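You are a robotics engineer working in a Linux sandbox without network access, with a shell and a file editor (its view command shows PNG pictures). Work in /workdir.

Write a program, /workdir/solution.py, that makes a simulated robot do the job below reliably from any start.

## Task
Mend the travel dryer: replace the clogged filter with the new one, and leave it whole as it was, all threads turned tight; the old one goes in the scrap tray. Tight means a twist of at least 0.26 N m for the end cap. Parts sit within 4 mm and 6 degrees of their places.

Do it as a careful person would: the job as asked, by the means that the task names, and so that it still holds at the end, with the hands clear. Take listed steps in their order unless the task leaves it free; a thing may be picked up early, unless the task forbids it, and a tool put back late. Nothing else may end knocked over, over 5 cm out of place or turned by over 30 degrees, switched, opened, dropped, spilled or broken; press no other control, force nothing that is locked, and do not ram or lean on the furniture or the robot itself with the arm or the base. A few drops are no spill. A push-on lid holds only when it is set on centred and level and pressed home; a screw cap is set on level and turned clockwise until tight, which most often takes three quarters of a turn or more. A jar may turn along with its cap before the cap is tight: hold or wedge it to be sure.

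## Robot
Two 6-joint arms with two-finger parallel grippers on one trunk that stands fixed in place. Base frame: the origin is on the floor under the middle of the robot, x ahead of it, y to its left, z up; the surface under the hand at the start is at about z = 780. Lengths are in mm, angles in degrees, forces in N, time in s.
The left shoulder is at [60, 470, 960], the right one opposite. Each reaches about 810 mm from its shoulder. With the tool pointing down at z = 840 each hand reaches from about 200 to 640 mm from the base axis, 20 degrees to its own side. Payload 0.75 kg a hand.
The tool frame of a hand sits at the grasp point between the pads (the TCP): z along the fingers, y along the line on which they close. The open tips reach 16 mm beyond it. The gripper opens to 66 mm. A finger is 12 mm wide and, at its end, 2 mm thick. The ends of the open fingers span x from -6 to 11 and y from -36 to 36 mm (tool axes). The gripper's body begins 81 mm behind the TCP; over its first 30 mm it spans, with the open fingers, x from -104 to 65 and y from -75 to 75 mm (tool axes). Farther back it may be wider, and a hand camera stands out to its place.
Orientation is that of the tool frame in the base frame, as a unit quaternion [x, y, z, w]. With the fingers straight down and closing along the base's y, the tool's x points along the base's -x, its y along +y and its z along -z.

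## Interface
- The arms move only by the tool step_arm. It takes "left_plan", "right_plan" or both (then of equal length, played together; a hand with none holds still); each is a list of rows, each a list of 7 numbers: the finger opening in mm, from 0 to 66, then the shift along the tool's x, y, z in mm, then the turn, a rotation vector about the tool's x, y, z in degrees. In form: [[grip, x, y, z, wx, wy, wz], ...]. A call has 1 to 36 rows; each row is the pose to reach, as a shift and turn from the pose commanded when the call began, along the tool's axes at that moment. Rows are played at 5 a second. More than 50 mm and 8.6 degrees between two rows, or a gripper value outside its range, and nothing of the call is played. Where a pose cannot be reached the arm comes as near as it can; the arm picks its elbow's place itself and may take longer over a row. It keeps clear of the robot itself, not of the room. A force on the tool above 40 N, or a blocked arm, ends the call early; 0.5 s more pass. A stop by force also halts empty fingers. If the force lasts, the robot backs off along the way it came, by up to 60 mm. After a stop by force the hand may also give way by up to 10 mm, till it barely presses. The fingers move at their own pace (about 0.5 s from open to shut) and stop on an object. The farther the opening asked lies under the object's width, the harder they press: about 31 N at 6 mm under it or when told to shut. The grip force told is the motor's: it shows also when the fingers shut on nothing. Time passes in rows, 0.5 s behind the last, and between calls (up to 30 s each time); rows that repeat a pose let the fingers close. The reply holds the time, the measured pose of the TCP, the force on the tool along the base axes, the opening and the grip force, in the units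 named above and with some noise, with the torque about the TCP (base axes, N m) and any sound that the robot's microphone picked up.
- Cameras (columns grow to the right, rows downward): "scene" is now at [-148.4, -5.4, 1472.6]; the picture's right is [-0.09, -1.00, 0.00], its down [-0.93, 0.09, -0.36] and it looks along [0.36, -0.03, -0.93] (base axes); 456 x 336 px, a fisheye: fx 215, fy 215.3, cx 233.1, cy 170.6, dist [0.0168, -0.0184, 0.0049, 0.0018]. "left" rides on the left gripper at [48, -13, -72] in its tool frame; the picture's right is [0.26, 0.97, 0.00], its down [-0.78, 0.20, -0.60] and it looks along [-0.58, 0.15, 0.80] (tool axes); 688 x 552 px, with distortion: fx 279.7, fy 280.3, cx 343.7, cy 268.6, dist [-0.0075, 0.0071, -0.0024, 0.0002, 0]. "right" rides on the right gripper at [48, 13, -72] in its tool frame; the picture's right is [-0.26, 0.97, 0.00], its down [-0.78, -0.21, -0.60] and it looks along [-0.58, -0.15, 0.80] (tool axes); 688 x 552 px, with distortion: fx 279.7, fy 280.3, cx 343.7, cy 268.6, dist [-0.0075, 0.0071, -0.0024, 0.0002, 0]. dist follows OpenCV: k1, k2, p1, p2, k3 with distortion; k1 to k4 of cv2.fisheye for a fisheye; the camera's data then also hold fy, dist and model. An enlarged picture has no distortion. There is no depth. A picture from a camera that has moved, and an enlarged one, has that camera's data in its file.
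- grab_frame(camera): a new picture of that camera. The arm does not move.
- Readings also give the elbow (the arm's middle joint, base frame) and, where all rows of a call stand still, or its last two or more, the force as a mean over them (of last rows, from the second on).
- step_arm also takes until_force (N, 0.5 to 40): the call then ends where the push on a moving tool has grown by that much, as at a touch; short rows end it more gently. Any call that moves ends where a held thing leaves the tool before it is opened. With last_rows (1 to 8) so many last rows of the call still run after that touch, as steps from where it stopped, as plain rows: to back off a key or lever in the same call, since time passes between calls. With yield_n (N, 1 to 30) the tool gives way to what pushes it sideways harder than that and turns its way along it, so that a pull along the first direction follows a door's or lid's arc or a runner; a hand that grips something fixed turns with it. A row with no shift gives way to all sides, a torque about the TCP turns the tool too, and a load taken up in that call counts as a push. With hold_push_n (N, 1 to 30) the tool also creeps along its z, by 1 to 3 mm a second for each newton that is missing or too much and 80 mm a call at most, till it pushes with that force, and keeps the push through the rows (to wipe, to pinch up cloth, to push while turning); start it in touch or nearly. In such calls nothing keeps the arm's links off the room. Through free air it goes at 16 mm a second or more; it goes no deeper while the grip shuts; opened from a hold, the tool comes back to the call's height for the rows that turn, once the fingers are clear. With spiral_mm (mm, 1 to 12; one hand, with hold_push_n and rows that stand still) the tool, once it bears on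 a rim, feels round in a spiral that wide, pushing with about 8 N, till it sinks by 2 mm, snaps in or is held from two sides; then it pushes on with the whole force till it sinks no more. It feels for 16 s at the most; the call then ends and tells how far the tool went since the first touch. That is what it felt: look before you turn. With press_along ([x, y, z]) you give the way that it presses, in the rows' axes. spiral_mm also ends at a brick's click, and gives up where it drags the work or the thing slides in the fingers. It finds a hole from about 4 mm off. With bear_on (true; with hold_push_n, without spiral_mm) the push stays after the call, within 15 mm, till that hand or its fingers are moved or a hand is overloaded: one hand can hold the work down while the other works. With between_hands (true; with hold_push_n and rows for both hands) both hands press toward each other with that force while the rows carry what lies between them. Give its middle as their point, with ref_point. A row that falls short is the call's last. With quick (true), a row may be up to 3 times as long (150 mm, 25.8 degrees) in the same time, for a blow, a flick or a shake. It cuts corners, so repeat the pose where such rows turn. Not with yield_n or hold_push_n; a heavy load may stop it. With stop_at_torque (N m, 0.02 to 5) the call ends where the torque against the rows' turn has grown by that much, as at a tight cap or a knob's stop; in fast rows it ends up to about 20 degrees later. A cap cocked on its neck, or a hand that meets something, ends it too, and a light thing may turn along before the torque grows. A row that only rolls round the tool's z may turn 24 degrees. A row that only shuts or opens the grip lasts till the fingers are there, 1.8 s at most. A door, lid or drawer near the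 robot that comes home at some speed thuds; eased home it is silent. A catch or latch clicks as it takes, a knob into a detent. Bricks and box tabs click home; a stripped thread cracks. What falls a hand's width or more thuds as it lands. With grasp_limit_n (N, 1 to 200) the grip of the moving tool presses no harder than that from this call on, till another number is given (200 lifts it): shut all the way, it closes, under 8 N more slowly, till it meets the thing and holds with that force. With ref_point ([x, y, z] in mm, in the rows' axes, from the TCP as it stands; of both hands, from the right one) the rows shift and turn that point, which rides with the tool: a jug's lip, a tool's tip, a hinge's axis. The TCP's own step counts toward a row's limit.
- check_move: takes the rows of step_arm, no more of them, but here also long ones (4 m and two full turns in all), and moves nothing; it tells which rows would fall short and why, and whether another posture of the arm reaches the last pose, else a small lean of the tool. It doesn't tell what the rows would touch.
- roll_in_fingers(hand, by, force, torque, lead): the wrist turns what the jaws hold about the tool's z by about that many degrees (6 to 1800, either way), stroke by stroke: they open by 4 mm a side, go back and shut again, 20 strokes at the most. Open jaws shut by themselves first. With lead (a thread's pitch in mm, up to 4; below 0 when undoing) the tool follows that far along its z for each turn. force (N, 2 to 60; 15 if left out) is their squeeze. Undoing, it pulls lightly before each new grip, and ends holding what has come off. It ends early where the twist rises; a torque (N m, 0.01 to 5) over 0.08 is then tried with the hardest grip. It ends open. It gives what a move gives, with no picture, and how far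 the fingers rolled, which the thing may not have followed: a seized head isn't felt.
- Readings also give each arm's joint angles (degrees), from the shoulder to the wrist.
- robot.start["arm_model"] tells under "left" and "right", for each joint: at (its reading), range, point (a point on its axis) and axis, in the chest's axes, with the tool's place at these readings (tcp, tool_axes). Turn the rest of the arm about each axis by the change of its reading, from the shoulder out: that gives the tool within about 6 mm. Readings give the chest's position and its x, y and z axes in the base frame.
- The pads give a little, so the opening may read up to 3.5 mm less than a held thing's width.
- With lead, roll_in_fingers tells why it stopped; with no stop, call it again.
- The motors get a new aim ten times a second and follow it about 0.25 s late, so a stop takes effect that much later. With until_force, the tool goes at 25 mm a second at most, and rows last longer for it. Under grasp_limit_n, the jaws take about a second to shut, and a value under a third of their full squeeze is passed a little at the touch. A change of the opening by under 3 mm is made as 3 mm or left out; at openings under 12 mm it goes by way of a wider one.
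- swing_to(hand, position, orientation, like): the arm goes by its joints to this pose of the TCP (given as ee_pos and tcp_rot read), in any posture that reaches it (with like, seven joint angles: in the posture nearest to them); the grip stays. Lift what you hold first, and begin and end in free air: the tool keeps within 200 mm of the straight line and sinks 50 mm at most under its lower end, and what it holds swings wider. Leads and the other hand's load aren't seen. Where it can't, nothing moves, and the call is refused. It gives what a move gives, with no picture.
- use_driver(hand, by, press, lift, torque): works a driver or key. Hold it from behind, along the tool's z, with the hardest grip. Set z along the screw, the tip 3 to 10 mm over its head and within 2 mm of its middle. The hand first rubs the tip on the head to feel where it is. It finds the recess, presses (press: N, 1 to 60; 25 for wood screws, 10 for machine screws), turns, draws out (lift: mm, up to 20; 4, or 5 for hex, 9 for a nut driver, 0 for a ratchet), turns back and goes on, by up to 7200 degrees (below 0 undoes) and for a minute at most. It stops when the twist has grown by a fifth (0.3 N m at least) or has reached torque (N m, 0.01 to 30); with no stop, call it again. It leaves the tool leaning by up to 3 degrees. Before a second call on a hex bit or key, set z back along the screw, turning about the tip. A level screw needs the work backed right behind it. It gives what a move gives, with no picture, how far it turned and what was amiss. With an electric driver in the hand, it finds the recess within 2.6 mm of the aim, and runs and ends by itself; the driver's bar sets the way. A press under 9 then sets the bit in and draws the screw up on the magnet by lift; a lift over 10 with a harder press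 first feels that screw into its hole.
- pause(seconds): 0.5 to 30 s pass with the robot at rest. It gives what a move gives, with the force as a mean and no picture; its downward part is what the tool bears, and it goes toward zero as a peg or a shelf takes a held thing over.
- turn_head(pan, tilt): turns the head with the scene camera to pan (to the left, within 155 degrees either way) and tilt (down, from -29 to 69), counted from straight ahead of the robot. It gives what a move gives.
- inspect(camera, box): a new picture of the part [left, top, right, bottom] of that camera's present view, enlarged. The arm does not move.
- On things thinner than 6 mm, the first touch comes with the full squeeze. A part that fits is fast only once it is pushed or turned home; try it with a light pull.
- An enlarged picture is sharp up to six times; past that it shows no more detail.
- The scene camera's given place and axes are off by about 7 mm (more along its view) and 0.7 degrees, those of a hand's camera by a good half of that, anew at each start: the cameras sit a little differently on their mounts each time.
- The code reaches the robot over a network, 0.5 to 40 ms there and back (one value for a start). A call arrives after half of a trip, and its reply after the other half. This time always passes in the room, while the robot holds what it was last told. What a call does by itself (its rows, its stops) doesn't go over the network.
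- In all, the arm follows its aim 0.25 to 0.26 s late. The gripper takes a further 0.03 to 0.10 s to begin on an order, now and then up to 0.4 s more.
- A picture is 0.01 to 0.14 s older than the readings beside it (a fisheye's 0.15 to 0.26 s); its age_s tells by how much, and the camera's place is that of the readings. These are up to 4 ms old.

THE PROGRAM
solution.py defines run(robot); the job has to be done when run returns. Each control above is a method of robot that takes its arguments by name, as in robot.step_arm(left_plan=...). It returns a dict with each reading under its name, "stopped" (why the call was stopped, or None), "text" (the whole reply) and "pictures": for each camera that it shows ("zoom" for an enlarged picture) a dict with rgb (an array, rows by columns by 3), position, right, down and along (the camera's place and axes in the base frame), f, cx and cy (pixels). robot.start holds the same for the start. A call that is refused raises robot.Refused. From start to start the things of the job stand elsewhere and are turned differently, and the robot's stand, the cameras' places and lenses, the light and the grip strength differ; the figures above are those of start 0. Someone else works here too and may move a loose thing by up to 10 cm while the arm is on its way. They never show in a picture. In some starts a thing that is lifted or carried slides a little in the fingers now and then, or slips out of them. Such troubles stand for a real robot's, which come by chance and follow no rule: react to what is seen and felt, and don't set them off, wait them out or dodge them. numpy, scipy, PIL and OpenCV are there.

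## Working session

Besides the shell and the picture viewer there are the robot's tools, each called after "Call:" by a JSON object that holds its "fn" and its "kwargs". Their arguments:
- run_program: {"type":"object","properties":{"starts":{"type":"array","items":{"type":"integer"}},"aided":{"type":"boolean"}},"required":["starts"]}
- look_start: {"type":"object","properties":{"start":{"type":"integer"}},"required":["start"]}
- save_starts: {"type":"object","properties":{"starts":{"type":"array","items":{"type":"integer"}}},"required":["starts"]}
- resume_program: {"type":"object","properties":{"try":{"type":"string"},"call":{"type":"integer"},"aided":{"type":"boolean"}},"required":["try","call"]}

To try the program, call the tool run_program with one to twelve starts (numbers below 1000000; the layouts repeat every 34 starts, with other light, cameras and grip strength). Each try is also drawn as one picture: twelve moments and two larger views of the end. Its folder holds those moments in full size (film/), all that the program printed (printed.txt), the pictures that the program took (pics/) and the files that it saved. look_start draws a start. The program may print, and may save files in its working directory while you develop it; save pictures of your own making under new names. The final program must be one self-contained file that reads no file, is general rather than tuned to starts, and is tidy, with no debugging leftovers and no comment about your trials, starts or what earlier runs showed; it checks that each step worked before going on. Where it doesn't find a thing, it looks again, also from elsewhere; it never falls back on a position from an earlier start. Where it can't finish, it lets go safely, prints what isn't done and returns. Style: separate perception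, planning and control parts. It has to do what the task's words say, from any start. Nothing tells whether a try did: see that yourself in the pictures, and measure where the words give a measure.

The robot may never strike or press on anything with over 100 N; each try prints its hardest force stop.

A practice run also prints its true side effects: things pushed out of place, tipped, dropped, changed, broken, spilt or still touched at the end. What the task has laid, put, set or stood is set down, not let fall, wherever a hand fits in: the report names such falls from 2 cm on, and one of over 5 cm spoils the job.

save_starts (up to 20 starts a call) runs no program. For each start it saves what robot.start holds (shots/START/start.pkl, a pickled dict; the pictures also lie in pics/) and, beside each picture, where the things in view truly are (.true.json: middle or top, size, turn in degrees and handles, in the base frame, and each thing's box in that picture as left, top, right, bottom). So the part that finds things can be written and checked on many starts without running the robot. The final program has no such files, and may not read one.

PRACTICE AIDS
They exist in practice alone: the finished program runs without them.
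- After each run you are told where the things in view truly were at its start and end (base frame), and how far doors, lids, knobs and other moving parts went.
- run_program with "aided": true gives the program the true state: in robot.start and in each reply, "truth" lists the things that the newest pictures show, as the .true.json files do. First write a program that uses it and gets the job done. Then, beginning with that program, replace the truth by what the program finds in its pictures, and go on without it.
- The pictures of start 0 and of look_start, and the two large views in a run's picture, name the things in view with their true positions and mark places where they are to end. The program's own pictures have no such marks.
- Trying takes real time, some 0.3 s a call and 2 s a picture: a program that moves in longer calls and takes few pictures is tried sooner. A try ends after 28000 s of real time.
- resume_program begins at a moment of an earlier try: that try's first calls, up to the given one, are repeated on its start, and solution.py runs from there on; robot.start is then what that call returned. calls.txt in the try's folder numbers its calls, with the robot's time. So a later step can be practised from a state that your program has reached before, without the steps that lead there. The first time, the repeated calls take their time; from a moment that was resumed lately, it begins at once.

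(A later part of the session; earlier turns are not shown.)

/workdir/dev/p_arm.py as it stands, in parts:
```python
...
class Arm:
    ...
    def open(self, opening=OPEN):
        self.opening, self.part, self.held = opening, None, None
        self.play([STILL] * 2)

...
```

```bash
cd /workdir/dev; cat p_view.py p_finger.py p_round.py
```

```text
class View:
    """A picture with its camera model, placed in the base frame or in a tool frame."""

    def __init__(self, picture, position=None, axes=None):
        self.rgb = np.asarray(picture["rgb"], np.float32)
        self.position = np.array(picture["position"] if position is None else position, float)
        self.axes = picture_axes(picture) if axes is None else axes
        self.focal = np.array([picture["f"], picture.get("fy", picture["f"])], float)
        self.centre = np.array([picture["cx"], picture["cy"]], float)
        self.dist = picture.get("dist")
        self.fisheye = picture.get("model") == "fisheye"
        self.size = np.array(self.rgb.shape[1::-1])
        self.blockers = []
        self.smooth = cv2.GaussianBlur(self.rgb, (0, 0), 0.8)
        self.grey = self.smooth.mean(axis=2)
        self.red = self.smooth[..., 0] - self.smooth[..., 1]

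    def project(self, points):
        local = (np.asarray(points, float) - self.position) @ self.axes.T
        xy, depth = local[..., :2], local[..., 2:]
        radius = np.maximum(np.linalg.norm(xy, axis=-1, keepdims=True), 1e-9)
        if self.fisheye:
            theta = np.arctan2(radius, depth)
            xy = xy / radius * theta * np.polyval([*self.dist[::-1], 1], theta ** 2)
        else:
            xy = xy / np.maximum(depth, 1.0)
            if self.dist is not None:
                k1, k2, p1, p2 = self.dist[:4]
                x, y = xy[..., :1], xy[..., 1:]
                r2 = np.minimum(x * x + y * y, 4.0)
                xy = xy * (1 + k1 * r2 + k2 * r2 * r2) + np.concatenate(
                    [2 * p1 * x * y + p2 * (r2 + 2 * x * x), p1 * (r2 + 2 * y * y) + 2 * p2 * x * y], -1)
        return self.centre + self.focal * xy

    def rays(self, pixels):
        """Unit directions through pixels."""
        xy = ((np.asarray(pixels, float) - self.centre) / self.focal).reshape(-1, 1, 2)
        if self.dist is not None:
            undistort = cv2.fisheye.undistortPoints if self.fisheye else cv2.undistortPoints
            xy = undistort(xy, np.eye(3), np.asarray(self.dist, float))
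        rays = np.column_stack([xy.reshape(-1, 2), np.ones(len(xy))]) @ self.axes
        return (rays / np.linalg.norm(rays, axis=1, keepdims=True)).reshape(np.shape(pixels)[:-1] + (3,))

    def contains(self, pixels, margin=3):
        return np.all((pixels > margin) & (pixels < self.size - 1 - margin), axis=-1)

    def normals(self, points, tangents, outwards):
        """Pixels of edge points, and the edges' unit normals there, pointing to the outward side."""
        pixels = self.project(points)
        along = self.project(points + 0.05 * tangents) - pixels
        normals = np.column_stack([-along[:, 1], along[:, 0]])
        normals /= np.maximum(np.linalg.norm(normals, axis=1, keepdims=True), 1e-9)
        side = np.sum(normals * (self.project(points + 0.05 * outwards) - pixels), axis=1)
        return pixels, normals * np.where(side < 0, -1.0, 1.0)[:, None]

    def jacobian(self, points, normals, pivot):
        """How far the points move along the normals (pixels) per mm of shift and per degree about the pivot."""
        pixels = self.project(points)
        shift = np.column_stack([np.sum((self.project(points + step) - pixels) * normals, axis=1) * 100
                                 for step in np.eye(3) * 0.01])
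        return np.hstack([shift, np.cross(points - pivot, shift) * np.pi / 180])


def picture_axes(picture):
    return Rotation.from_matrix([picture["right"], picture["down"], picture["along"]]).as_matrix()


def sample(image, pixels):
    """Bilinear values of an image at an array of pixels."""
    grid = np.asarray(pixels, np.float32).reshape(len(pixels), -1, 2)
    values = cv2.remap(image, grid, None, cv2.INTER_LINEAR, borderMode=cv2.BORDER_REPLICATE)
    return values.reshape(np.shape(pixels)[:-1] + image.shape[2:])


# What changes across an edge, seen from inside outward.
ANY, DARK_INSIDE, RED_INSIDE, RED_OUTSIDE = range(4)


def edge_response(cue, grey_step, red_step):
    signed = (cue == DARK_INSIDE) * grey_step + (1.0 * (cue == RED_OUTSIDE) - (cue == RED_INSIDE)) * red_step
    return signed + (cue == ANY) * np.sqrt(grey_step ** 2 + 0.5 * red_step ** 2)


def find_edges(view, pixels, normals, cues, reach):
    """Offset along each normal to the best matching edge within reach, and that edge's contrast."""
    offsets = np.arange(-reach - 2.0, reach + 2.01, 0.5)
    tangents = np.column_stack([-normals[:, 1], normals[:, 0]])
    grid = (pixels[:, None, None] + offsets[None, :, None, None] * normals[:, None, None]
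            + np.array([-2.0, -1.0, 0.0, 1.0, 2.0])[None, None, :, None] * tangents[:, None, None])
    grey, red = (sample(image, grid).mean(axis=2) for image in (view.grey, view.red))
    response = edge_response(cues[:, None], grey[:, 4:] - grey[:, :-4], red[:, 4:] - red[:, :-4])
    offsets, level = offsets[2:-2], grey[:, 2:-2] + 25
    middle = response[:, 1:-1]
    peak = (middle >= response[:, :-2]) & (middle > response[:, 2:])
    merit = np.sqrt(np.clip(middle / level[:, 1:-1], 0, 0.4)) * np.exp(-0.5 * (offsets[1:-1] / reach) ** 2) * peak
    rows, best = np.arange(len(pixels)), merit.argmax(axis=1) + 1
    before, at, after = (response[rows, best + k] for k in (-1, 0, 1))
    fraction = np.clip(0.5 * (after - before) / np.maximum(2 * at - before - after, 1e-6), -0.5, 0.5)
    contrast = np.where(merit.max(axis=1) > 0, at / level[rows, best], 0.0)
    return offsets[best] + 0.5 * fraction, contrast


def robust_step(jacobian, offsets, weights, scale, prior_weight, prior_pull):
    """Gauss-Newton step that discounts offsets beyond the scale, with a diagonal prior."""
    step = np.zeros(jacobian.shape[1])
    for _ in range(4):
        w = weights / (1 + ((offsets - jacobian @ step) / scale) ** 2) ** 2 / max(scale, 1.0) ** 2
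        step = np.linalg.solve(jacobian.T @ (jacobian * w[:, None]) + np.diag(prior_weight),
                               jacobian.T @ (w * offsets) + prior_weight * prior_pull)
    return step


# Outline of the finger on the tool's +y side, with y counted from its pad: start, end, outward direction.
FINGER_EDGES = [((8.89, 3.17, 14.92), (16.64, 19.02, -22.74), (1, 0, 0)),
                ((9.62, -0.06, 15.92), (-0.91, -0.06, 15.96), (0, -1, 0.3)),
                ((-0.91, -0.06, 15.96), (-22.23, 5.88, -42.74), (-1, -1, 0))]
FINGER_HULL = np.array([[11, -0.5, 17], [-2, -0.5, 17], [11, 4, 17], [-2, 4, 17],
                        [21, 0, -40], [21, 32, -40], [-24, 4, -45], [-24, 25, -45]], float)
TIP_REACH = 16.0


def finger_points(local, opening, side):
    return (np.asarray(local, float) + [0, opening / 2, 0]) * [1, side, 1]


def finger_outline(opening):
    points, tangents, outwards = [], [], []
    for side in (-1, 1):
        for (start, end, outward), fractions in zip(FINGER_EDGES, (
                np.linspace(0.04, 0.9, 24), np.linspace(0.2, 0.85, 10), np.linspace(0.04, 0.9, 24))):
            start, end = finger_points(start, opening, side), finger_points(end, opening, side)
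            points.append(start + np.outer(fractions, end - start))
            tangents.append(np.tile(unit(end - start), (len(fractions), 1)))
            outwards.append(np.tile(np.multiply(outward, [1, side, 1]), (len(fractions), 1)))
    return np.vstack(points), np.vstack(tangents), np.vstack(outwards)


def calibrate_mount(view, opening):
    """Move a tool-frame view till the open fingers' outline fits. Returns the share of it that was matched."""
    points, tangents, outwards = finger_outline(opening)
    given_position, given_axes = view.position.copy(), view.axes.copy()
    normals = view.normals(points, tangents, outwards)[1]
    shade = cv2.GaussianBlur(np.log(view.grey + 10), (0, 0), view.focal[0] / 140)
    across, along = np.arange(-9, 9.1, 1.0), np.arange(-14, 14.1, 3.5)
    shifts = np.stack(np.meshgrid(across, across, along), -1).reshape(-1, 3) @ view.axes
    pixels = view.project(points[None] - shifts[:, None])
    gap = normals * view.focal[0] / 95
    contrast = np.clip(sample(shade, pixels + gap) - sample(shade, pixels - gap), -0.3, 0.6)
    view.position = given_position + shifts[np.argmax((contrast * view.contains(pixels)).sum(axis=1))]
    cues = np.full(len(points), DARK_INSIDE)
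    for reach in (10, 8, 6, 4, 3, 2, 2):
        pixels, normals = view.normals(points, tangents, outwards)
        offsets, contrast = find_edges(view, pixels, normals, cues, reach)
        seen = view.contains(pixels) & (contrast > 0.08)
        pull = np.r_[given_position - view.position, turn_vector(given_axes.T @ view.axes)]
        step = robust_step(-view.jacobian(points, normals, view.position), offsets, seen * 1.0, reach / 3,
                           np.array([0.02, 0.02, 0.02, 1.5, 1.5, 1.5]), pull)
        view.position = view.position + step[:3]
        view.axes = view.axes @ turn(step[3:]).T
    return float(np.mean((seen & (np.abs(offsets) < 1.0))[view.contains(pixels)]))


class Fingers:
    """A hand's fingers, as something that hides things from its camera."""

    def __init__(self, tcp, axes, opening):
        self.tcp, self.axes, self.opening = tcp, axes, opening

    def hides(self, points, view):
        pixels = view.project(points)
        hidden = np.zeros(len(points), bool)
        for side in (-1, 1):
            corners = view.project(self.tcp + finger_points(FINGER_HULL, self.opening, side) @ self.axes.T)
            hull = cv2.convexHull(corners.astype(np.float32))
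            for i in np.flatnonzero(side * (points - self.tcp) @ self.axes[:, 1] > self.opening / 2 - 1.0):
                hidden[i] |= cv2.pointPolygonTest(hull, tuple(map(float, pixels[i])), True) > -4
        return hidden

class Shape:
    """A body of revolution about z.

    rims: circles (radius, z, cue); walls: conical outlines (r0, z0, r1, z1, cue);
    solids: tubes (bore radius, r0, z0, r1, z1) that hide what lies behind them.
    """

    def __init__(self, rims=(), walls=(), solids=()):
        self.rims, self.walls, self.solids = list(rims), list(walls), list(solids)

    def raised(self, dz):
        return Shape([(r, z + dz, cue) for r, z, cue in self.rims],
                     [(r0, z0 + dz, r1, z1 + dz, cue) for r0, z0, r1, z1, cue in self.walls],
                     [(bore, r0, z0 + dz, r1, z1 + dz) for bore, r0, z0, r1, z1 in self.solids])

    def __add__(self, other):
        return Shape(self.rims + other.rims, self.walls + other.walls, self.solids + other.solids)

    def hides(self, points, eye):
        """Which lines of sight from the eye to the points (own frame) cross a solid."""
        sight = eye - points
        rise = np.where(np.abs(sight[:, 2]) < 1e-6, 1e-6, sight[:, 2])
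        nearest = -np.sum(points[:, :2] * sight[:, :2], axis=1) / np.maximum(np.sum(sight[:, :2] ** 2, axis=1), 1e-9)
        hidden = np.zeros(len(points), bool)
        for bore, r0, z0, r1, z1 in self.solids:
            ends = np.clip([(z0 + 0.05 - points[:, 2]) / rise, (z1 - 0.05 - points[:, 2]) / rise], 0, 1)
            first, last = ends.min(axis=0), ends.max(axis=0)
            probes = points + np.array([first, last, np.clip(nearest, first, last)])[..., None] * sight
            radii = np.hypot(probes[..., 0], probes[..., 1])
            inside = radii < np.interp(probes[..., 2], [z0, z1], [r0, r1]) - 0.05
            hidden |= (last > first) & inside.any(axis=0) & (radii.max(axis=0) > bore + 0.05)
        return hidden

    def outline(self, eye):
        """Edge points seen from the eye (own frame), with tangents, outward directions and cues."""
        bearing, distance = np.arctan2(eye[1], eye[0]), max(np.hypot(eye[0], eye[1]), 1e-6)
        pieces = []
        for radius, z, cue in self.rims:
            phi = bearing + np.linspace(0, 2 * np.pi, int(radius * 2.5) + 12, endpoint=False)
            radial = np.column_stack([np.cos(phi), np.sin(phi), 0 * phi])
            pieces.append((radial * radius + UP * z, np.cross(UP, radial), radial, cue))
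        for r0, z0, r1, z1, cue in self.walls:
            t = np.tile(np.linspace(0.15, 0.85, int(abs(z1 - z0) / 2.5) + 1), 2)
            radius, z, slope = r0 + t * (r1 - r0), z0 + t * (z1 - z0), (r1 - r0) / (z1 - z0)
            cosine = (radius + slope * (eye[2] - z)) / distance
            phi = bearing + np.arccos(np.clip(cosine, -1, 1)) * np.repeat([-1, 1], len(t) // 2)
            radial = np.column_stack([np.cos(phi), np.sin(phi), 0 * phi])
            keep = np.abs(cosine) < 0.95
            pieces.append(((radial * radius[:, None] + np.outer(z, UP))[keep], (radial * slope + UP)[keep],
                           radial[keep], cue))
        points, tangents, outwards = (np.vstack([piece[k] for piece in pieces]) for k in range(3))
        cues = np.concatenate([np.full(len(piece[0]), piece[3]) for piece in pieces])
        seen = ~self.hides(points, eye)
        return points[seen], tangents[seen], outwards[seen], cues[seen]


class Placed:
    """A shape at a place: its origin, its axis, and how well a picture bore it out (0 to 1)."""

    def __init__(self, shape, origin, axis, quality=0.0):
        self.shape, self.origin, self.axis = shape, np.array(origin, float), unit(axis)
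        self.quality = quality

    def at(self, height):
        return self.origin + height * self.axis

    def moved(self, shift, axes):
        return Placed(self.shape, shift + axes @ self.origin, axes @ self.axis, self.quality)

    def relative_to(self, tcp, axes):
        return self.moved(-axes.T @ tcp, axes.T)

    def hides(self, points, view):
        frame = frame_about(self.axis)
        return self.shape.hides((points - self.origin) @ frame, (view.position - self.origin) @ frame)

    def edges(self, view):
        frame = frame_about(self.axis)
        points, tangents, outwards, cues = self.shape.outline((view.position - self.origin) @ frame)
        points = points @ frame.T + self.origin
        pixels, normals = view.normals(points, tangents @ frame.T, outwards @ frame.T)
        keep = view.contains(pixels)
        for blocker in view.blockers:
            keep &= ~blocker.hides(points, view)
        return points[keep], pixels[keep], normals[keep], cues[keep]


def best_fit(fits):
    return max(fits, key=lambda fit: fit.quality)


def refine(view, start, guess, leeway, reaches):
    """Pull a placed shape onto the picture's edges.

    The leeway (sideways and in height in mm, tilt in degrees) is how far it may lie from the guess.
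    """
    fit = Placed(start.shape, start.origin, start.axis)
    stiffness = 30 / np.repeat(leeway, (2, 1, 3)) ** 2
    for reach in reaches:
        points, pixels, normals, cues = fit.edges(view)
        if len(points) < 20:
            return Placed(fit.shape, guess.origin, guess.axis)
        offsets, contrast = find_edges(view, pixels, normals, cues, reach)
        weights = np.clip((contrast - 0.02) / 0.06, 0, 1)
        fit.quality = float(np.mean(weights * np.exp(-0.5 * (offsets / 0.9) ** 2)))
        pull = np.r_[guess.origin - fit.origin, swing(fit.axis, guess.axis)]
        step = robust_step(view.jacobian(points, normals, fit.origin), offsets, weights, reach / 2, stiffness, pull)
        fit.origin, fit.axis = fit.origin + step[:3], turn(step[3:]) @ fit.axis
    off = level_distance(fit.origin, guess.origin), abs(fit.origin[2] - guess.origin[2]), angle_between(fit.axis, guess.axis)
    return fit if np.all(np.subtract(off, leeway) < 1) else Placed(fit.shape, guess.origin, guess.axis)


def likely_places(view, guess, radius, depth, count):
    """The placings within radius (across the picture) and depth (along the sight) whose outline meets most edges."""
    sight = guess.origin - view.position
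    distance = np.linalg.norm(sight)
    shrink = max(1.0, 0.8 * view.focal[0] / distance)
    shifts = np.arange(-int(radius), int(radius) + 1.0)
    grey, red = (cv2.GaussianBlur(cv2.resize(image, None, fx=1 / shrink, fy=1 / shrink, interpolation=cv2.INTER_AREA),
                                  (0, 0), 0.8) for image in (view.grey, view.red))
    slopes = np.pad([cv2.Sobel(image, cv2.CV_32F, *order) / 4 / (grey + 25)
                     for image in (grey, red) for order in ((1, 0), (0, 1))], ((0, 0), (1, 1), (1, 1)))
    found = []
    for further in np.linspace(-depth, depth, 2 * int(depth / distance / 0.045) + 3):
        trial = Placed(guess.shape, guess.origin + sight / distance * further, guess.axis)
        points, pixels, normals, cues = trial.edges(view)
        scales = view.focal[0] / ((points - view.position) @ view.axes[2])
        score = np.zeros((len(shifts), len(shifts)), np.float32)
        for pixel, scale, (nx, ny), cue in zip(pixels, scales, normals, cues):
            columns, rows = ((pixel[:, None] + scale * shifts + 0.5) / shrink + 1).astype(int)
            gx, gy, rx, ry = slopes.take(rows, axis=1, mode="clip").take(columns, axis=2, mode="clip")
            across = edge_response(cue, gx * nx + gy * ny, rx * nx + ry * ny)
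            score += np.clip(across - 0.5 * np.abs(gx * ny - gy * nx), -0.03, 0.12)
        score = cv2.GaussianBlur(score, (0, 0), 0.7) / max(len(pixels), 30)
        peaks = np.argwhere(score == cv2.dilate(score, np.ones((7, 7))))
        for row, column in peaks[np.argsort(-score[tuple(peaks.T)])[:count]]:
            origin = trial.origin + shifts[[column, row]] @ view.axes[:2]
            found.append((score[row, column], Placed(guess.shape, origin, guess.axis)))
    return [placed for _, placed in sorted(found, key=lambda item: -item[0])[:count]]


def locate(view, guess, leeway, count=5):
    """Best fit of a shape within a leeway of a guess."""
    def best_from(starts, reaches):
        return best_fit(refine(view, start, guess, leeway, reaches) for start in starts)

    likely = likely_places(view, guess, leeway[0] + leeway[1] / 2, leeway[1] + leeway[0] / 4, count)
    best = best_from([guess] + likely, (9, 7, 5, 4, 3, 2, 2))
    sight = unit(best.origin - view.position)
    up = unit(best.axis - sight * (best.axis @ sight))
    for _ in range(3):
        # Rims that lie close together are easily mistaken for each other, so try the neighbouring places too.
        before = best.quality
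        nudges = [0 * up, 2 * up, -2 * up, 4 * sight + up, 4 * sight - up, -4 * sight + up, -4 * sight - up]
        near = best_from([Placed(best.shape, best.origin + nudge, best.axis) for nudge in nudges], (6, 4, 3, 2, 2))
        best = best_fit([near, best])
        if best.quality < before + 0.03:
            break
    return best
```

```bash
cd /workdir/dev; cat p_shapes.py p_scene.py x_dev.py sum.py
```

```text
# The dryer's shapes count z from the top of its body, the loose parts' from their undersides.
BODY = Shape(rims=[(28.4, -0.5, RED_INSIDE), (28.9, -4.1, RED_INSIDE), (29.1, -6.5, RED_OUTSIDE),
                   (22.3, -92.3, RED_INSIDE)],
             walls=[(28.8, -50, 28.8, -8, RED_INSIDE), (28.1, -65, 29.0, -53, RED_INSIDE),
                    (26.0, -80, 28.3, -65, RED_INSIDE)],
             solids=[(0, 28.3, -50, 28.3, -0.6), (0, 27.8, -65, 28.4, -50), (0, 25.7, -80, 27.8, -65),
                     (0, 22.2, -92.3, 25.7, -80)])
SPIGOT = Shape(rims=[(12.3, 0, RED_OUTSIDE)], walls=[(12.6, 1, 12.6, 20, RED_OUTSIDE)], solids=[(0, 12.1, 0, 12.1, 21)])
THREAD = Shape(rims=[(8.95, 31.5, ANY), (10.4, 29.4, ANY)], solids=[(0, 9.9, 21, 9.9, 29.4), (0, 9.9, 29.4, 8.85, 31.5)])
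FILTER_SHAPE = Shape(rims=[(22.85, 21.3, ANY), (13.1, 21.3, ANY), (22.95, 0, ANY), (13.05, 0, ANY)],
                     walls=[(23.05, 1, 23.05, 21, ANY)], solids=[(13.2, 22.75, 0, 22.75, 21.3)])
COVER_SHAPE = Shape(rims=[(25.55, 24.1, ANY), (12.0, 24.1, ANY), (12.0, 22.1, ANY), (26.4, 0, ANY)],
                    walls=[(26.45, 1, 26.45, 21, ANY)], solids=[(12.1, 25.45, 22.1, 25.45, 24.1), (24, 26.2, 0, 26.2, 22.1)])
CAP_SHAPE = Shape(rims=[(27.4, 13.9, ANY), (28.6, 1.3, DARK_INSIDE)], walls=[(28.65, 1.5, 28.65, 12, DARK_INSIDE)],
                  solids=[(0, 28.4, 1.3, 28.4, 12), (0, 28.4, 12, 27.3, 13.9)])

TABLE = 780.0
BODY_TOP = TABLE + 140
THREAD_TOP, THREAD_LENGTH, PITCH = 31.5, 6.0, 2.0
HANDLE_HEIGHT = TABLE + 105
TRAY_FLOOR = TABLE + 4
STRAY = 150.0       # how far from its last place a missing part is looked for first
TRAY_SIZE = np.array([130.0, 110.0])
TRAY_HUES, DRYER_HUES = (-0.1, 0.115), (0.115, 0.3)


@dataclass(frozen=True)
class Part:
    name: str
    shape: Shape
    width: float        # between the pads
    height: float
    pinch: float        # height at which it is gripped
    seat: float         # of its underside over the body's top, when fitted
    tone: tuple         # least and greatest brightness of its top, the table's being 1
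    squeeze: float


CAP = Part("end cap", CAP_SHAPE, 55.7, 14.0, 10.0, 24.0, (0.0, 0.55), 25)
COVER = Part("mesh cover", COVER_SHAPE, 52.2, 24.1, 16.0, 0.0, (0.4, 1.5), 15)
OLD_FILTER = Part("clogged filter", FILTER_SHAPE, 44.5, 21.3, 15.0, 0.0, (0.0, 0.62), 15)
NEW_FILTER = Part("new filter", FILTER_SHAPE, 44.5, 21.3, 15.0, 0.0, (0.62, 2.0), 15)


def dryer_shape(fitted):
    """The dryer with these parts on it, innermost first."""
    shape = BODY + SPIGOT + THREAD
    for part in fitted:
        shape += part.shape.raised(part.seat)
    return shape


def locate_dryer(view, guess, fitted, leeway):
    """Fit the dryer with these parts on it. As they have play on the spigot, they only hide in the last fit."""
    whole = locate(view, Placed(dryer_shape(fitted), guess.origin, guess.axis), leeway)
    if whole.quality == 0 or not fitted:
        return whole
    core = dryer_shape([part for part in fitted if part is CAP])
    start = Placed(Shape(core.rims, core.walls, whole.shape.solids), whole.origin, whole.axis)
    return best_fit([refine(view, start, guess, leeway, (6, 5, 4, 3, 2, 2)), whole])


def locate_body(view, guess, leeway):
    """Fit the dryer by its body alone, whatever lies on it."""
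    shape = Shape(BODY.rims, BODY.walls, dryer_shape([COVER, CAP]).solids)
    return locate(view, Placed(shape, guess.origin, guess.axis), leeway)


def locate_askew(view, guess, radius):
    """Fit a part that may lean by up to 30 degrees."""
    upright = locate(view, guess, (radius, 15, 8))
    if upright.quality > 0.6:
        return upright
    return best_fit([upright] + [locate(view, Placed(guess.shape, guess.origin, UP + aside), (radius, 15, 12))
                                 for aside in circle(0.32, 7)])


def locate_on_dryer(view, dryer, part):
    """Fit a part where it belongs on the dryer; the cap may stand anywhere on its thread."""
    rise, leeway = (THREAD_LENGTH / 2, (4, 6, 7)) if part is CAP else (0, (3, 3, 3))
    return locate(view, Placed(part.shape, dryer.at(part.seat + rise), dryer.axis), leeway)


class TopView:
    """Pictures resampled onto level planes, in colours relative to the table top's."""

    STEP = 2.0

    def __init__(self, views, low, high):
        self.views = views
        self.xy = np.stack(np.meshgrid(*(np.arange(a, b, self.STEP) for a, b in zip(low, high)), indexing="ij"), -1)
        self.white = np.ones(3)
        colours = self.colours(TABLE).reshape(-1, 3)
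        colours = colours[(colours.min(axis=1) > 0.7 * colours.max(axis=1))]
        self.white = np.median(colours[colours[:, 1] >= np.percentile(colours[:, 1], 50)], axis=0)

    def colours(self, z):
        points = np.dstack([self.xy, np.full(self.xy.shape[:2], z)])
        total, weight = 0.0, 1e-6
        for view in self.views:
            pixels = view.project(points)
            share = np.clip(np.minimum(pixels, view.size - 1 - pixels).min(axis=-1, keepdims=True), 0, 20)
            total, weight = total + share * sample(view.smooth, pixels), weight + share
        return (total / weight / self.white).astype(np.float32)

    def painted(self, z, hues):
        """Where the colour is a strong red within these hues (0 is red, 1 yellow)."""
        red, green, blue = np.moveaxis(self.colours(z), -1, 0)
        hue = (green - blue) / np.maximum(red - blue, 0.02)
        return (red - green > 0.16 * (red + green + 0.08)) & (hue > hues[0]) & (hue < hues[1])

    def disc(self, radius):
        span = np.arange(-int(radius / self.STEP), int(radius / self.STEP) + 1) * self.STEP
        return (np.hypot(span[:, None], span) <= radius).astype(np.uint8)

    def mean_within(self, image, radius):
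        disc = self.disc(radius)
        return cv2.filter2D(image.astype(np.float32), -1, disc / disc.sum(), borderType=cv2.BORDER_CONSTANT)

    def value(self, image, xy):
        return sample(image.astype(np.float32), ((np.asarray(xy) - self.xy[0, 0]) / self.STEP)[..., ::-1])

    def peaks(self, score, count):
        cells = np.argwhere(score == cv2.dilate(score, self.disc(12)))
        return [self.xy[tuple(cell)] for cell in cells[np.argsort(-score[tuple(cells.T)])[:count]]]

    def best_view(self, point):
        return min(self.views, key=lambda view: np.abs(view.project(point) / view.size - 0.5).max())


def find_dryer(top, fitted):
    """The dryer's body as a placed shape, or None."""
    upright = np.prod([top.mean_within(top.painted(BODY_TOP - depth, DRYER_HUES), 18) for depth in (55, 80, 100)], axis=0)
    fits = []
    for xy in top.peaks(cv2.GaussianBlur(upright, (0, 0), 2), 3):
        guess = Placed(dryer_shape(fitted), [*xy, BODY_TOP], UP)
        fits.append(onto_level(top.best_view(guess.origin), guess, 25))
    best = best_fit(fits)
    return best if best.quality > 0.3 else None


def onto_level(view, guess, radius):
    """Fit a far, upright thing, and take its distance from the known height at which it stands."""
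    fit = locate(view, guess, (radius + 12, 25, 1), count=3)
    sight = fit.origin - view.position
    fit.origin = view.position + sight * (guess.origin[2] - view.position[2]) / sight[2]
    return fit


def find_handle(top, dryer):
    """Level direction in which the dryer's handle stands out."""
    directions = circle(1, 120)
    along = dryer.origin + directions[:, None] * np.arange(50, 140, 4)[:, None]
    orange = top.value(top.mean_within(top.painted(HANDLE_HEIGHT, DRYER_HUES), 14), along[..., :2])
    return directions[orange.mean(axis=1).argmax()]


def find_tray(top):
    """Middle of the red tray's floor, or None."""
    red = cv2.morphologyEx(top.painted(TABLE + 20, TRAY_HUES).astype(np.uint8), cv2.MORPH_OPEN, top.disc(4))
    count, labels, stats, _ = cv2.connectedComponentsWithStats(cv2.morphologyEx(red, cv2.MORPH_CLOSE, top.disc(12)))
    for label in 1 + np.argsort(-stats[1:, cv2.CC_STAT_AREA])[:3]:
        middle, size, _ = cv2.minAreaRect(top.xy[labels == label].astype(np.float32))
        if np.all(np.abs(np.sort(size)[::-1] - TRAY_SIZE) < 28):
            return np.array([*middle, TRAY_FLOOR])
    return None


def ring_score(top, part):
    """How well the edges round each place follow the circles of the part's top."""
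    shade = np.log(top.colours(TABLE + part.height + 4) + 0.15)
    gx, gy = (cv2.Sobel(shade, cv2.CV_32F, *order) / 8 for order in ((0, 1), (1, 0)))
    strength = (gx * gx + gy * gy).sum(axis=2) + 0.03 ** 2
    fields = (gx * gx - gy * gy).sum(axis=2) / strength, 2 * (gx * gy).sum(axis=2) / strength
    x, y = np.meshgrid(*[np.arange(-17, 18) * top.STEP] * 2, indexing="ij")
    radii = [radius for radius, z, _ in part.shape.rims if z > part.height - 1]
    rings = sum(np.exp(-0.5 * ((np.hypot(x, y) - radius) / 1.3) ** 2) for radius in radii)
    angle = 2 * np.arctan2(y, x)
    return sum(cv2.filter2D(field, -1, rings * wave / rings.sum()) for field, wave in zip(fields, (np.cos(angle), np.sin(angle))))


def find_parts(top, part, near=None):
    """Things that look like the part, standing upright on or just over the table; the nearest and most alike first."""
    tone = top.colours(TABLE + part.height + 4).mean(axis=2)
    score = ring_score(top, part)
    places = top.peaks(score, 8)
    if near is not None:
        within = np.linalg.norm(top.xy - near[:2], axis=-1) < STRAY
        places = top.peaks(score * within, 4) + [xy for xy in places if level_distance(xy, near[:2]) > STRAY]
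    fits = [onto_level(top.best_view([*xy, TABLE]), Placed(part.shape, [*xy, TABLE + 4], UP), 6) for xy in places
            if part.tone[0] <= np.median(top.value(tone, xy + circle(18, 16)[:, :2])) <= part.tone[1]]
    return sorted((fit for fit in fits if fit.quality > 0.3),
                  key=lambda fit: (near is not None and level_distance(fit.origin, near) > STRAY, -fit.quality))


def lies_in_tray(view, point):
    """Whether the floor round this point, as far as it is seen, has the tray's colour."""
    points = point + np.vstack([circle(radius, 36) for radius in (30, 35, 40)])
    seen = view.contains(view.project(points))
    for blocker in view.blockers:
        seen &= ~blocker.hides(points, view)
    red, green, _ = sample(view.smooth, view.project(points)).T
    painted = seen & (red - green > 0.16 * (red + green))
    if painted.sum() < 15:
        return False
    return (seen & ~painted & (green > 0.8 * np.median(red[painted]))).sum() < 0.25 * painted.sum()


def free_room(top):
    """For each place, the distance to the nearest spot that isn't seen to be bare table."""
    colours = cv2.GaussianBlur(top.colours(TABLE), (0, 0), 0.8)
    grey = colours.mean(axis=2)
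    shade = np.log(colours + 0.05)
    edge = np.hypot(cv2.Sobel(shade, cv2.CV_32F, 1, 0), cv2.Sobel(shade, cv2.CV_32F, 0, 1)).max(axis=2) / 8
    bare = (grey > 0.5) & (np.ptp(colours, axis=2) < 0.12 * grey) & (edge < 0.06)
    return cv2.distanceTransform(np.pad(bare, 1).astype(np.uint8), cv2.DIST_L2, 5)[1:-1, 1:-1] * top.STEP


# ---- dev hooks
import pickle, functools, os, traceback, inspect as _inspect
np.set_printoptions(precision=1, suppress=True, linewidth=220)
_LOG = []; _T = {}; _N = [0]; _OUT = open('dev.txt', 'w'); _DEPTH = [0]; _JOB = [None]
def _p(*a): print('%3d' % _N[0] + ' ' * _DEPTH[0], *a, file=_OUT, flush=True)
_call = Rig.call
def _c(self, name, **kw):
    r = _call(self, name, **kw); _N[0] += 1
    for t in r.get('truth', []) or []:
        if 'centre' in t: _T[t['name']] = t
    extra = [l for l in r.get('text', '').split('\n') if l.strip() and not l.startswith(('left_', 'right_', 'chest', 'head', 'time_s', 'left joints', 'right joints'))] if name == 'step_arm' else []
    if extra: _p('!', *extra)
    if name in ('inspect', 'grab_frame'):
        for pic in r['pictures'].values(): _LOG.append(dict(n=_N[0], cam=kw['camera'], pic=pic, read={k: v for k, v in self.readings.items() if k not in ('pictures', 'text', 'truth')}, truth=dict(_T), fits=[]))
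    return r
Rig.call = _c
def _dump(f): return dict(rims=f.shape.rims, walls=f.shape.walls, solids=f.shape.solids, origin=f.origin.copy(), axis=f.axis.copy(), q=f.quality)
def _logged(fn):
    def w(view, guess, *a, **k):
        _IN[0] += 1
        try: f = fn(view, guess, *a, **k)
        finally: _IN[0] -= 1
        who = _inspect.stack()[1].function
        if view.blockers and who != 'onto_level' and not _IN[0]:
            who = {'locate_dryer': 'see_dryer', 'locate_on_dryer': 'see_on'}.get(fn.__name__, who)
            if _inspect.stack()[1].function == '<genexpr>':
                _BEST.append(f)
                if len(_BEST) < 4: return f
                g = best_fit(_BEST); _BEST.clear(); who = 'sizeup_dryer'
            else: g = f
            _LOG[-1]['view'] = (view.position, view.axes)
            _LOG[-1]['fits'].append(dict(who=who, guess=_dump(guess), fit=_dump(g), args=[[p.name for p in x] if isinstance(x, list) else getattr(x, 'name', x) for x in a], blockers=[_dump(b) if isinstance(b, Placed) else (b.tcp, b.axes, b.opening) for b in view.blockers]))
            arm = _JOB[0].arms[_LOG[-1]['cam']]; t = g.relative_to(*arm.pose)
            _p('#%d' % (len(_LOG) - 1), who, 'q%.2f' % g.quality, g.origin, 'd', g.origin - guess.origin, 'tilt', swing(UP, g.axis)[:2], 'tool', t.origin, swing(-UP, t.axis)[:2])
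        return f
    return w
_IN = [0]; _BEST = []
locate, locate_dryer, locate_on_dryer = map(_logged, (locate, locate_dryer, locate_on_dryer))
def _state(arm):
    r = arm.rig.readings; s = arm.side
    return '%s t%.0f' % (s[0], r['time_s']), arm.pose[0], 'F', r[s + '_wrist_force'], 'M', r[s + '_moment'], 'w', r[s + '_grip_width'], r[s + '_grip_force'], 'sw%.0f' % arm.swivel
def _wrap(cls, name, before=None, after=None):
    fn = getattr(cls, name, None)
    if fn is None: return
    @functools.wraps(fn)
    def w(self, *a, **k):
        if before: before(self, name, a)
        _DEPTH[0] += 1
        try: r = fn(self, *a, **k)
        except Trouble as e:
            if not hasattr(e, 'shown'): e.shown = 1; _p('RAISED', name, repr(e), _truth())
            raise
        finally: _DEPTH[0] -= 1
        if after: after(self, name, a, r)
        return r
    setattr(cls, name, w)
def _short(x): return x.name if isinstance(x, Part) else x.side if isinstance(x, Arm) else x.origin if isinstance(x, Placed) else x
def _truth():
    return ' '.join('%s%s/%s/%s' % (k, [int(v) for v in _T[n]['centre']], int(_T[n]['yaw']), _T[n].get('tilt')) for k, n in (('cap', 'end cap'), ('cov', 'mesh cover'), ('old', 'clogged filter'), ('new', 'new filter'), ('dry', 'cordless travel dryer')) if n in _T).replace(', ', ',')
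for _n in [n for n, f in vars(Job).items() if callable(f) and not n.startswith(('_', 'place_of', 'use', 'overviews', 'look_for', 'draw_off', 'next_step', 'grip_anew', 'reach_round', 'take_', 'carry_stance', 'size_up', 'get_clear', 'do'))]:
    _wrap(Job, _n, lambda s, n, a: _p('>', n, *[_short(x) for x in a if not callable(x)]), lambda s, n, a, r: _p('<', n, _short(r) if r is not None else '', _truth() if n in ('lift', 'set_down', 'bring', 'fit', 'screw_on', 'survey', 'search') else '') if r is not None or n in ('lift', 'set_down', 'fit', 'screw_on', 'survey', 'search') else None)
_wrap(Arm, 'creep', None, lambda s, n, a, r: _p('creep', r, 'err', s.pose[0] - a[0], '%.1f' % np.linalg.norm(turn_vector(a[1] @ s.pose[1].T)), *_state(s)))
for _n in ('spin', 'touch_down', 'grip'): _wrap(Arm, _n, None, lambda s, n, a, r: _p(n, *[round(float(x), 1) for x in a if np.isscalar(x)], *_state(s), _truth()[:28] if n == 'grip' else ''))
_wrap(Bench, 'held_over_dryer', None, lambda s, n, a, r: _p('over', np.array(r), _truth()[:28]))
_wrap(Arm, 'calibrate', None, lambda s, n, a, r: _p('calib %.2f' % r, s.camera.position))
_wrap(Arm, 'learn_tilt', None, lambda s, n, a, r: _p('tilt', s.tilt))
_init = Job.__init__
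def _i(self, robot): _JOB[0] = self; _init(self, robot)
Job.__init__ = _i
_run = run
def run(robot):
    try: _run(robot)
    except Exception: _p(traceback.format_exc()); print(traceback.format_exc()[-300:])
    finally: pickle.dump(_LOG, open('log.pkl', 'wb'))
"""sum.py RUNGLOB: one summary per run"""
import sys,glob,re
for d in sorted(sum((glob.glob(f'/workdir/runs/{a}') for a in sys.argv[1:]),[]),key=lambda d:(d.split('_start')[0],int(d.split('_start')[1].split('_')[0]))):
    L=open(d+'/dev.txt').read().split('\n');qs={}
    for l in L:
        m=re.search(r'#\d+ (\w+) q([\d.]+)',l)
        if m: qs.setdefault(m[1].replace('see_','').replace('_dryer',''),[]).append(float(m[2]))
    st=[re.sub(r".*side='(.).*lean=(\d+).*\), (\d+).*",r'\1\2/\3',l) for l in L if '< strokes' in l]
    over=[re.search(r'over \[(.*?)\]',L[i-1]+L[i-2])  for i,l in enumerate(L) if '< bring' in l]
    tw=[re.search(r'M \[(.*?)\]',L[i-1])[1].split(',')[2].strip() for i,l in enumerate(L) if '< tighten True' in l]
    F=max((sum(float(x)**2 for x in m[1].split(','))**.5,l[:3]) for l in L for m in [re.search(r'F \[(.*?)\]',l)] if m)
    print(d.split('/')[-1],' '.join(st),'on:',*['('+','.join(o[1].split())+')' for o in over if o],'Mz',*tw,'F%.0f@%s'%F,'q:',' '.join('%s%.2f'%(k[:4],min(v)) for k,v in qs.items()),'off?',''.join(l.split()[-1][0] for l in L if '< comes_off' in l),'tt',sum('> tighten' in l for l in L))
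    for l in L:
        if 'RAISED' in l or 'Traceback' in l or ('!' in l[:12] and not re.search('as much as was asked|torque',l)): print('     ',re.sub(r'\s+',' ',l).replace('; the commanded pose is now the measured one','')[:int(230 if 'RAISED' in l else 130)])
```

```bash
cd /workdir; grep -h "see_held" runs/02[678]_*/dev.txt | head -3; python3 - <<'E'
import re,glob,numpy as np
for d in sorted(glob.glob('/workdir/runs/02[678]_*')):
    out=[];prev=None
    for l in open(d+'/dev.txt'):
        if ' grip ' in l[:16]: prev=None
        if 'see_held' in l and '#' in l:
            m=re.findall(r'\[(.*?)\]',l); v=[np.array(x.split(),float) for x in m]
            cur=np.r_[v[3],v[4]]
            if prev is not None and (np.abs(cur-prev)[:3].max()>1.5 or np.abs(cur-prev)[3:].max()>3): out.append((l[:3],(cur-prev).round(1).tolist()))
            prev=cur
    print(d[-11:],out)
E
```

```text
 55    #12 see_held q0.67 [339.4  -4.5 958. ] d [-0.1 -0.2  0.1] tilt [-0.3  0.1] tool [ 0.5  0.1 19.3] [-0.2  0.1]
 69    #14 see_held q0.79 [338.5  -6.1 957.8] d [ 0.3 -2.5  0.4] tilt [ 1.5 -0.8] tool [-2.1  0.4 14.4] [-0.8  2. ]
 86    #16 see_held q0.74 [339.7  -4.3 962.5] d [ 0.5 -0.7  0.1] tilt [ 1.3 -0.6] tool [-0.5  0.5 15.4] [-0.9  1.4]
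/026_start0 [('260', [0.8, -0.1, 2.6, 0.2, -0.2])]
/026_start5 [('247', [2.4, 0.7, 5.1, -2.0, 1.9])]
/026_start6 []
/026_start7 []
027_start10 []
027_start11 [('180', [1.1, -0.1, 2.6, 1.8, 3.2])]
027_start12 []
027_start13 [('258', [-0.3, -0.1, 1.8, 0.7, -3.1])]
027_start14 []
027_start15 [('103', [0.0, 0.3, 0.7, -0.2, -4.7]), ('259', [0.7, -0.1, 3.4, 0.1, -1.5])]
/027_start8 []
/027_start9 []
028_start16 [(' 63', [0.4, -0.1, 2.8, 0.3, -0.4])]
028_start17 [('156', [1.5, -0.0, 2.7, 0.1, 5.5]), ('357', [-0.4, 0.1, 1.2, -0.3, -3.3])]
028_start18 []
028_start19 []
028_start20 []
028_start21 []
028_start22 []
028_start23 []
028_start24 []
```

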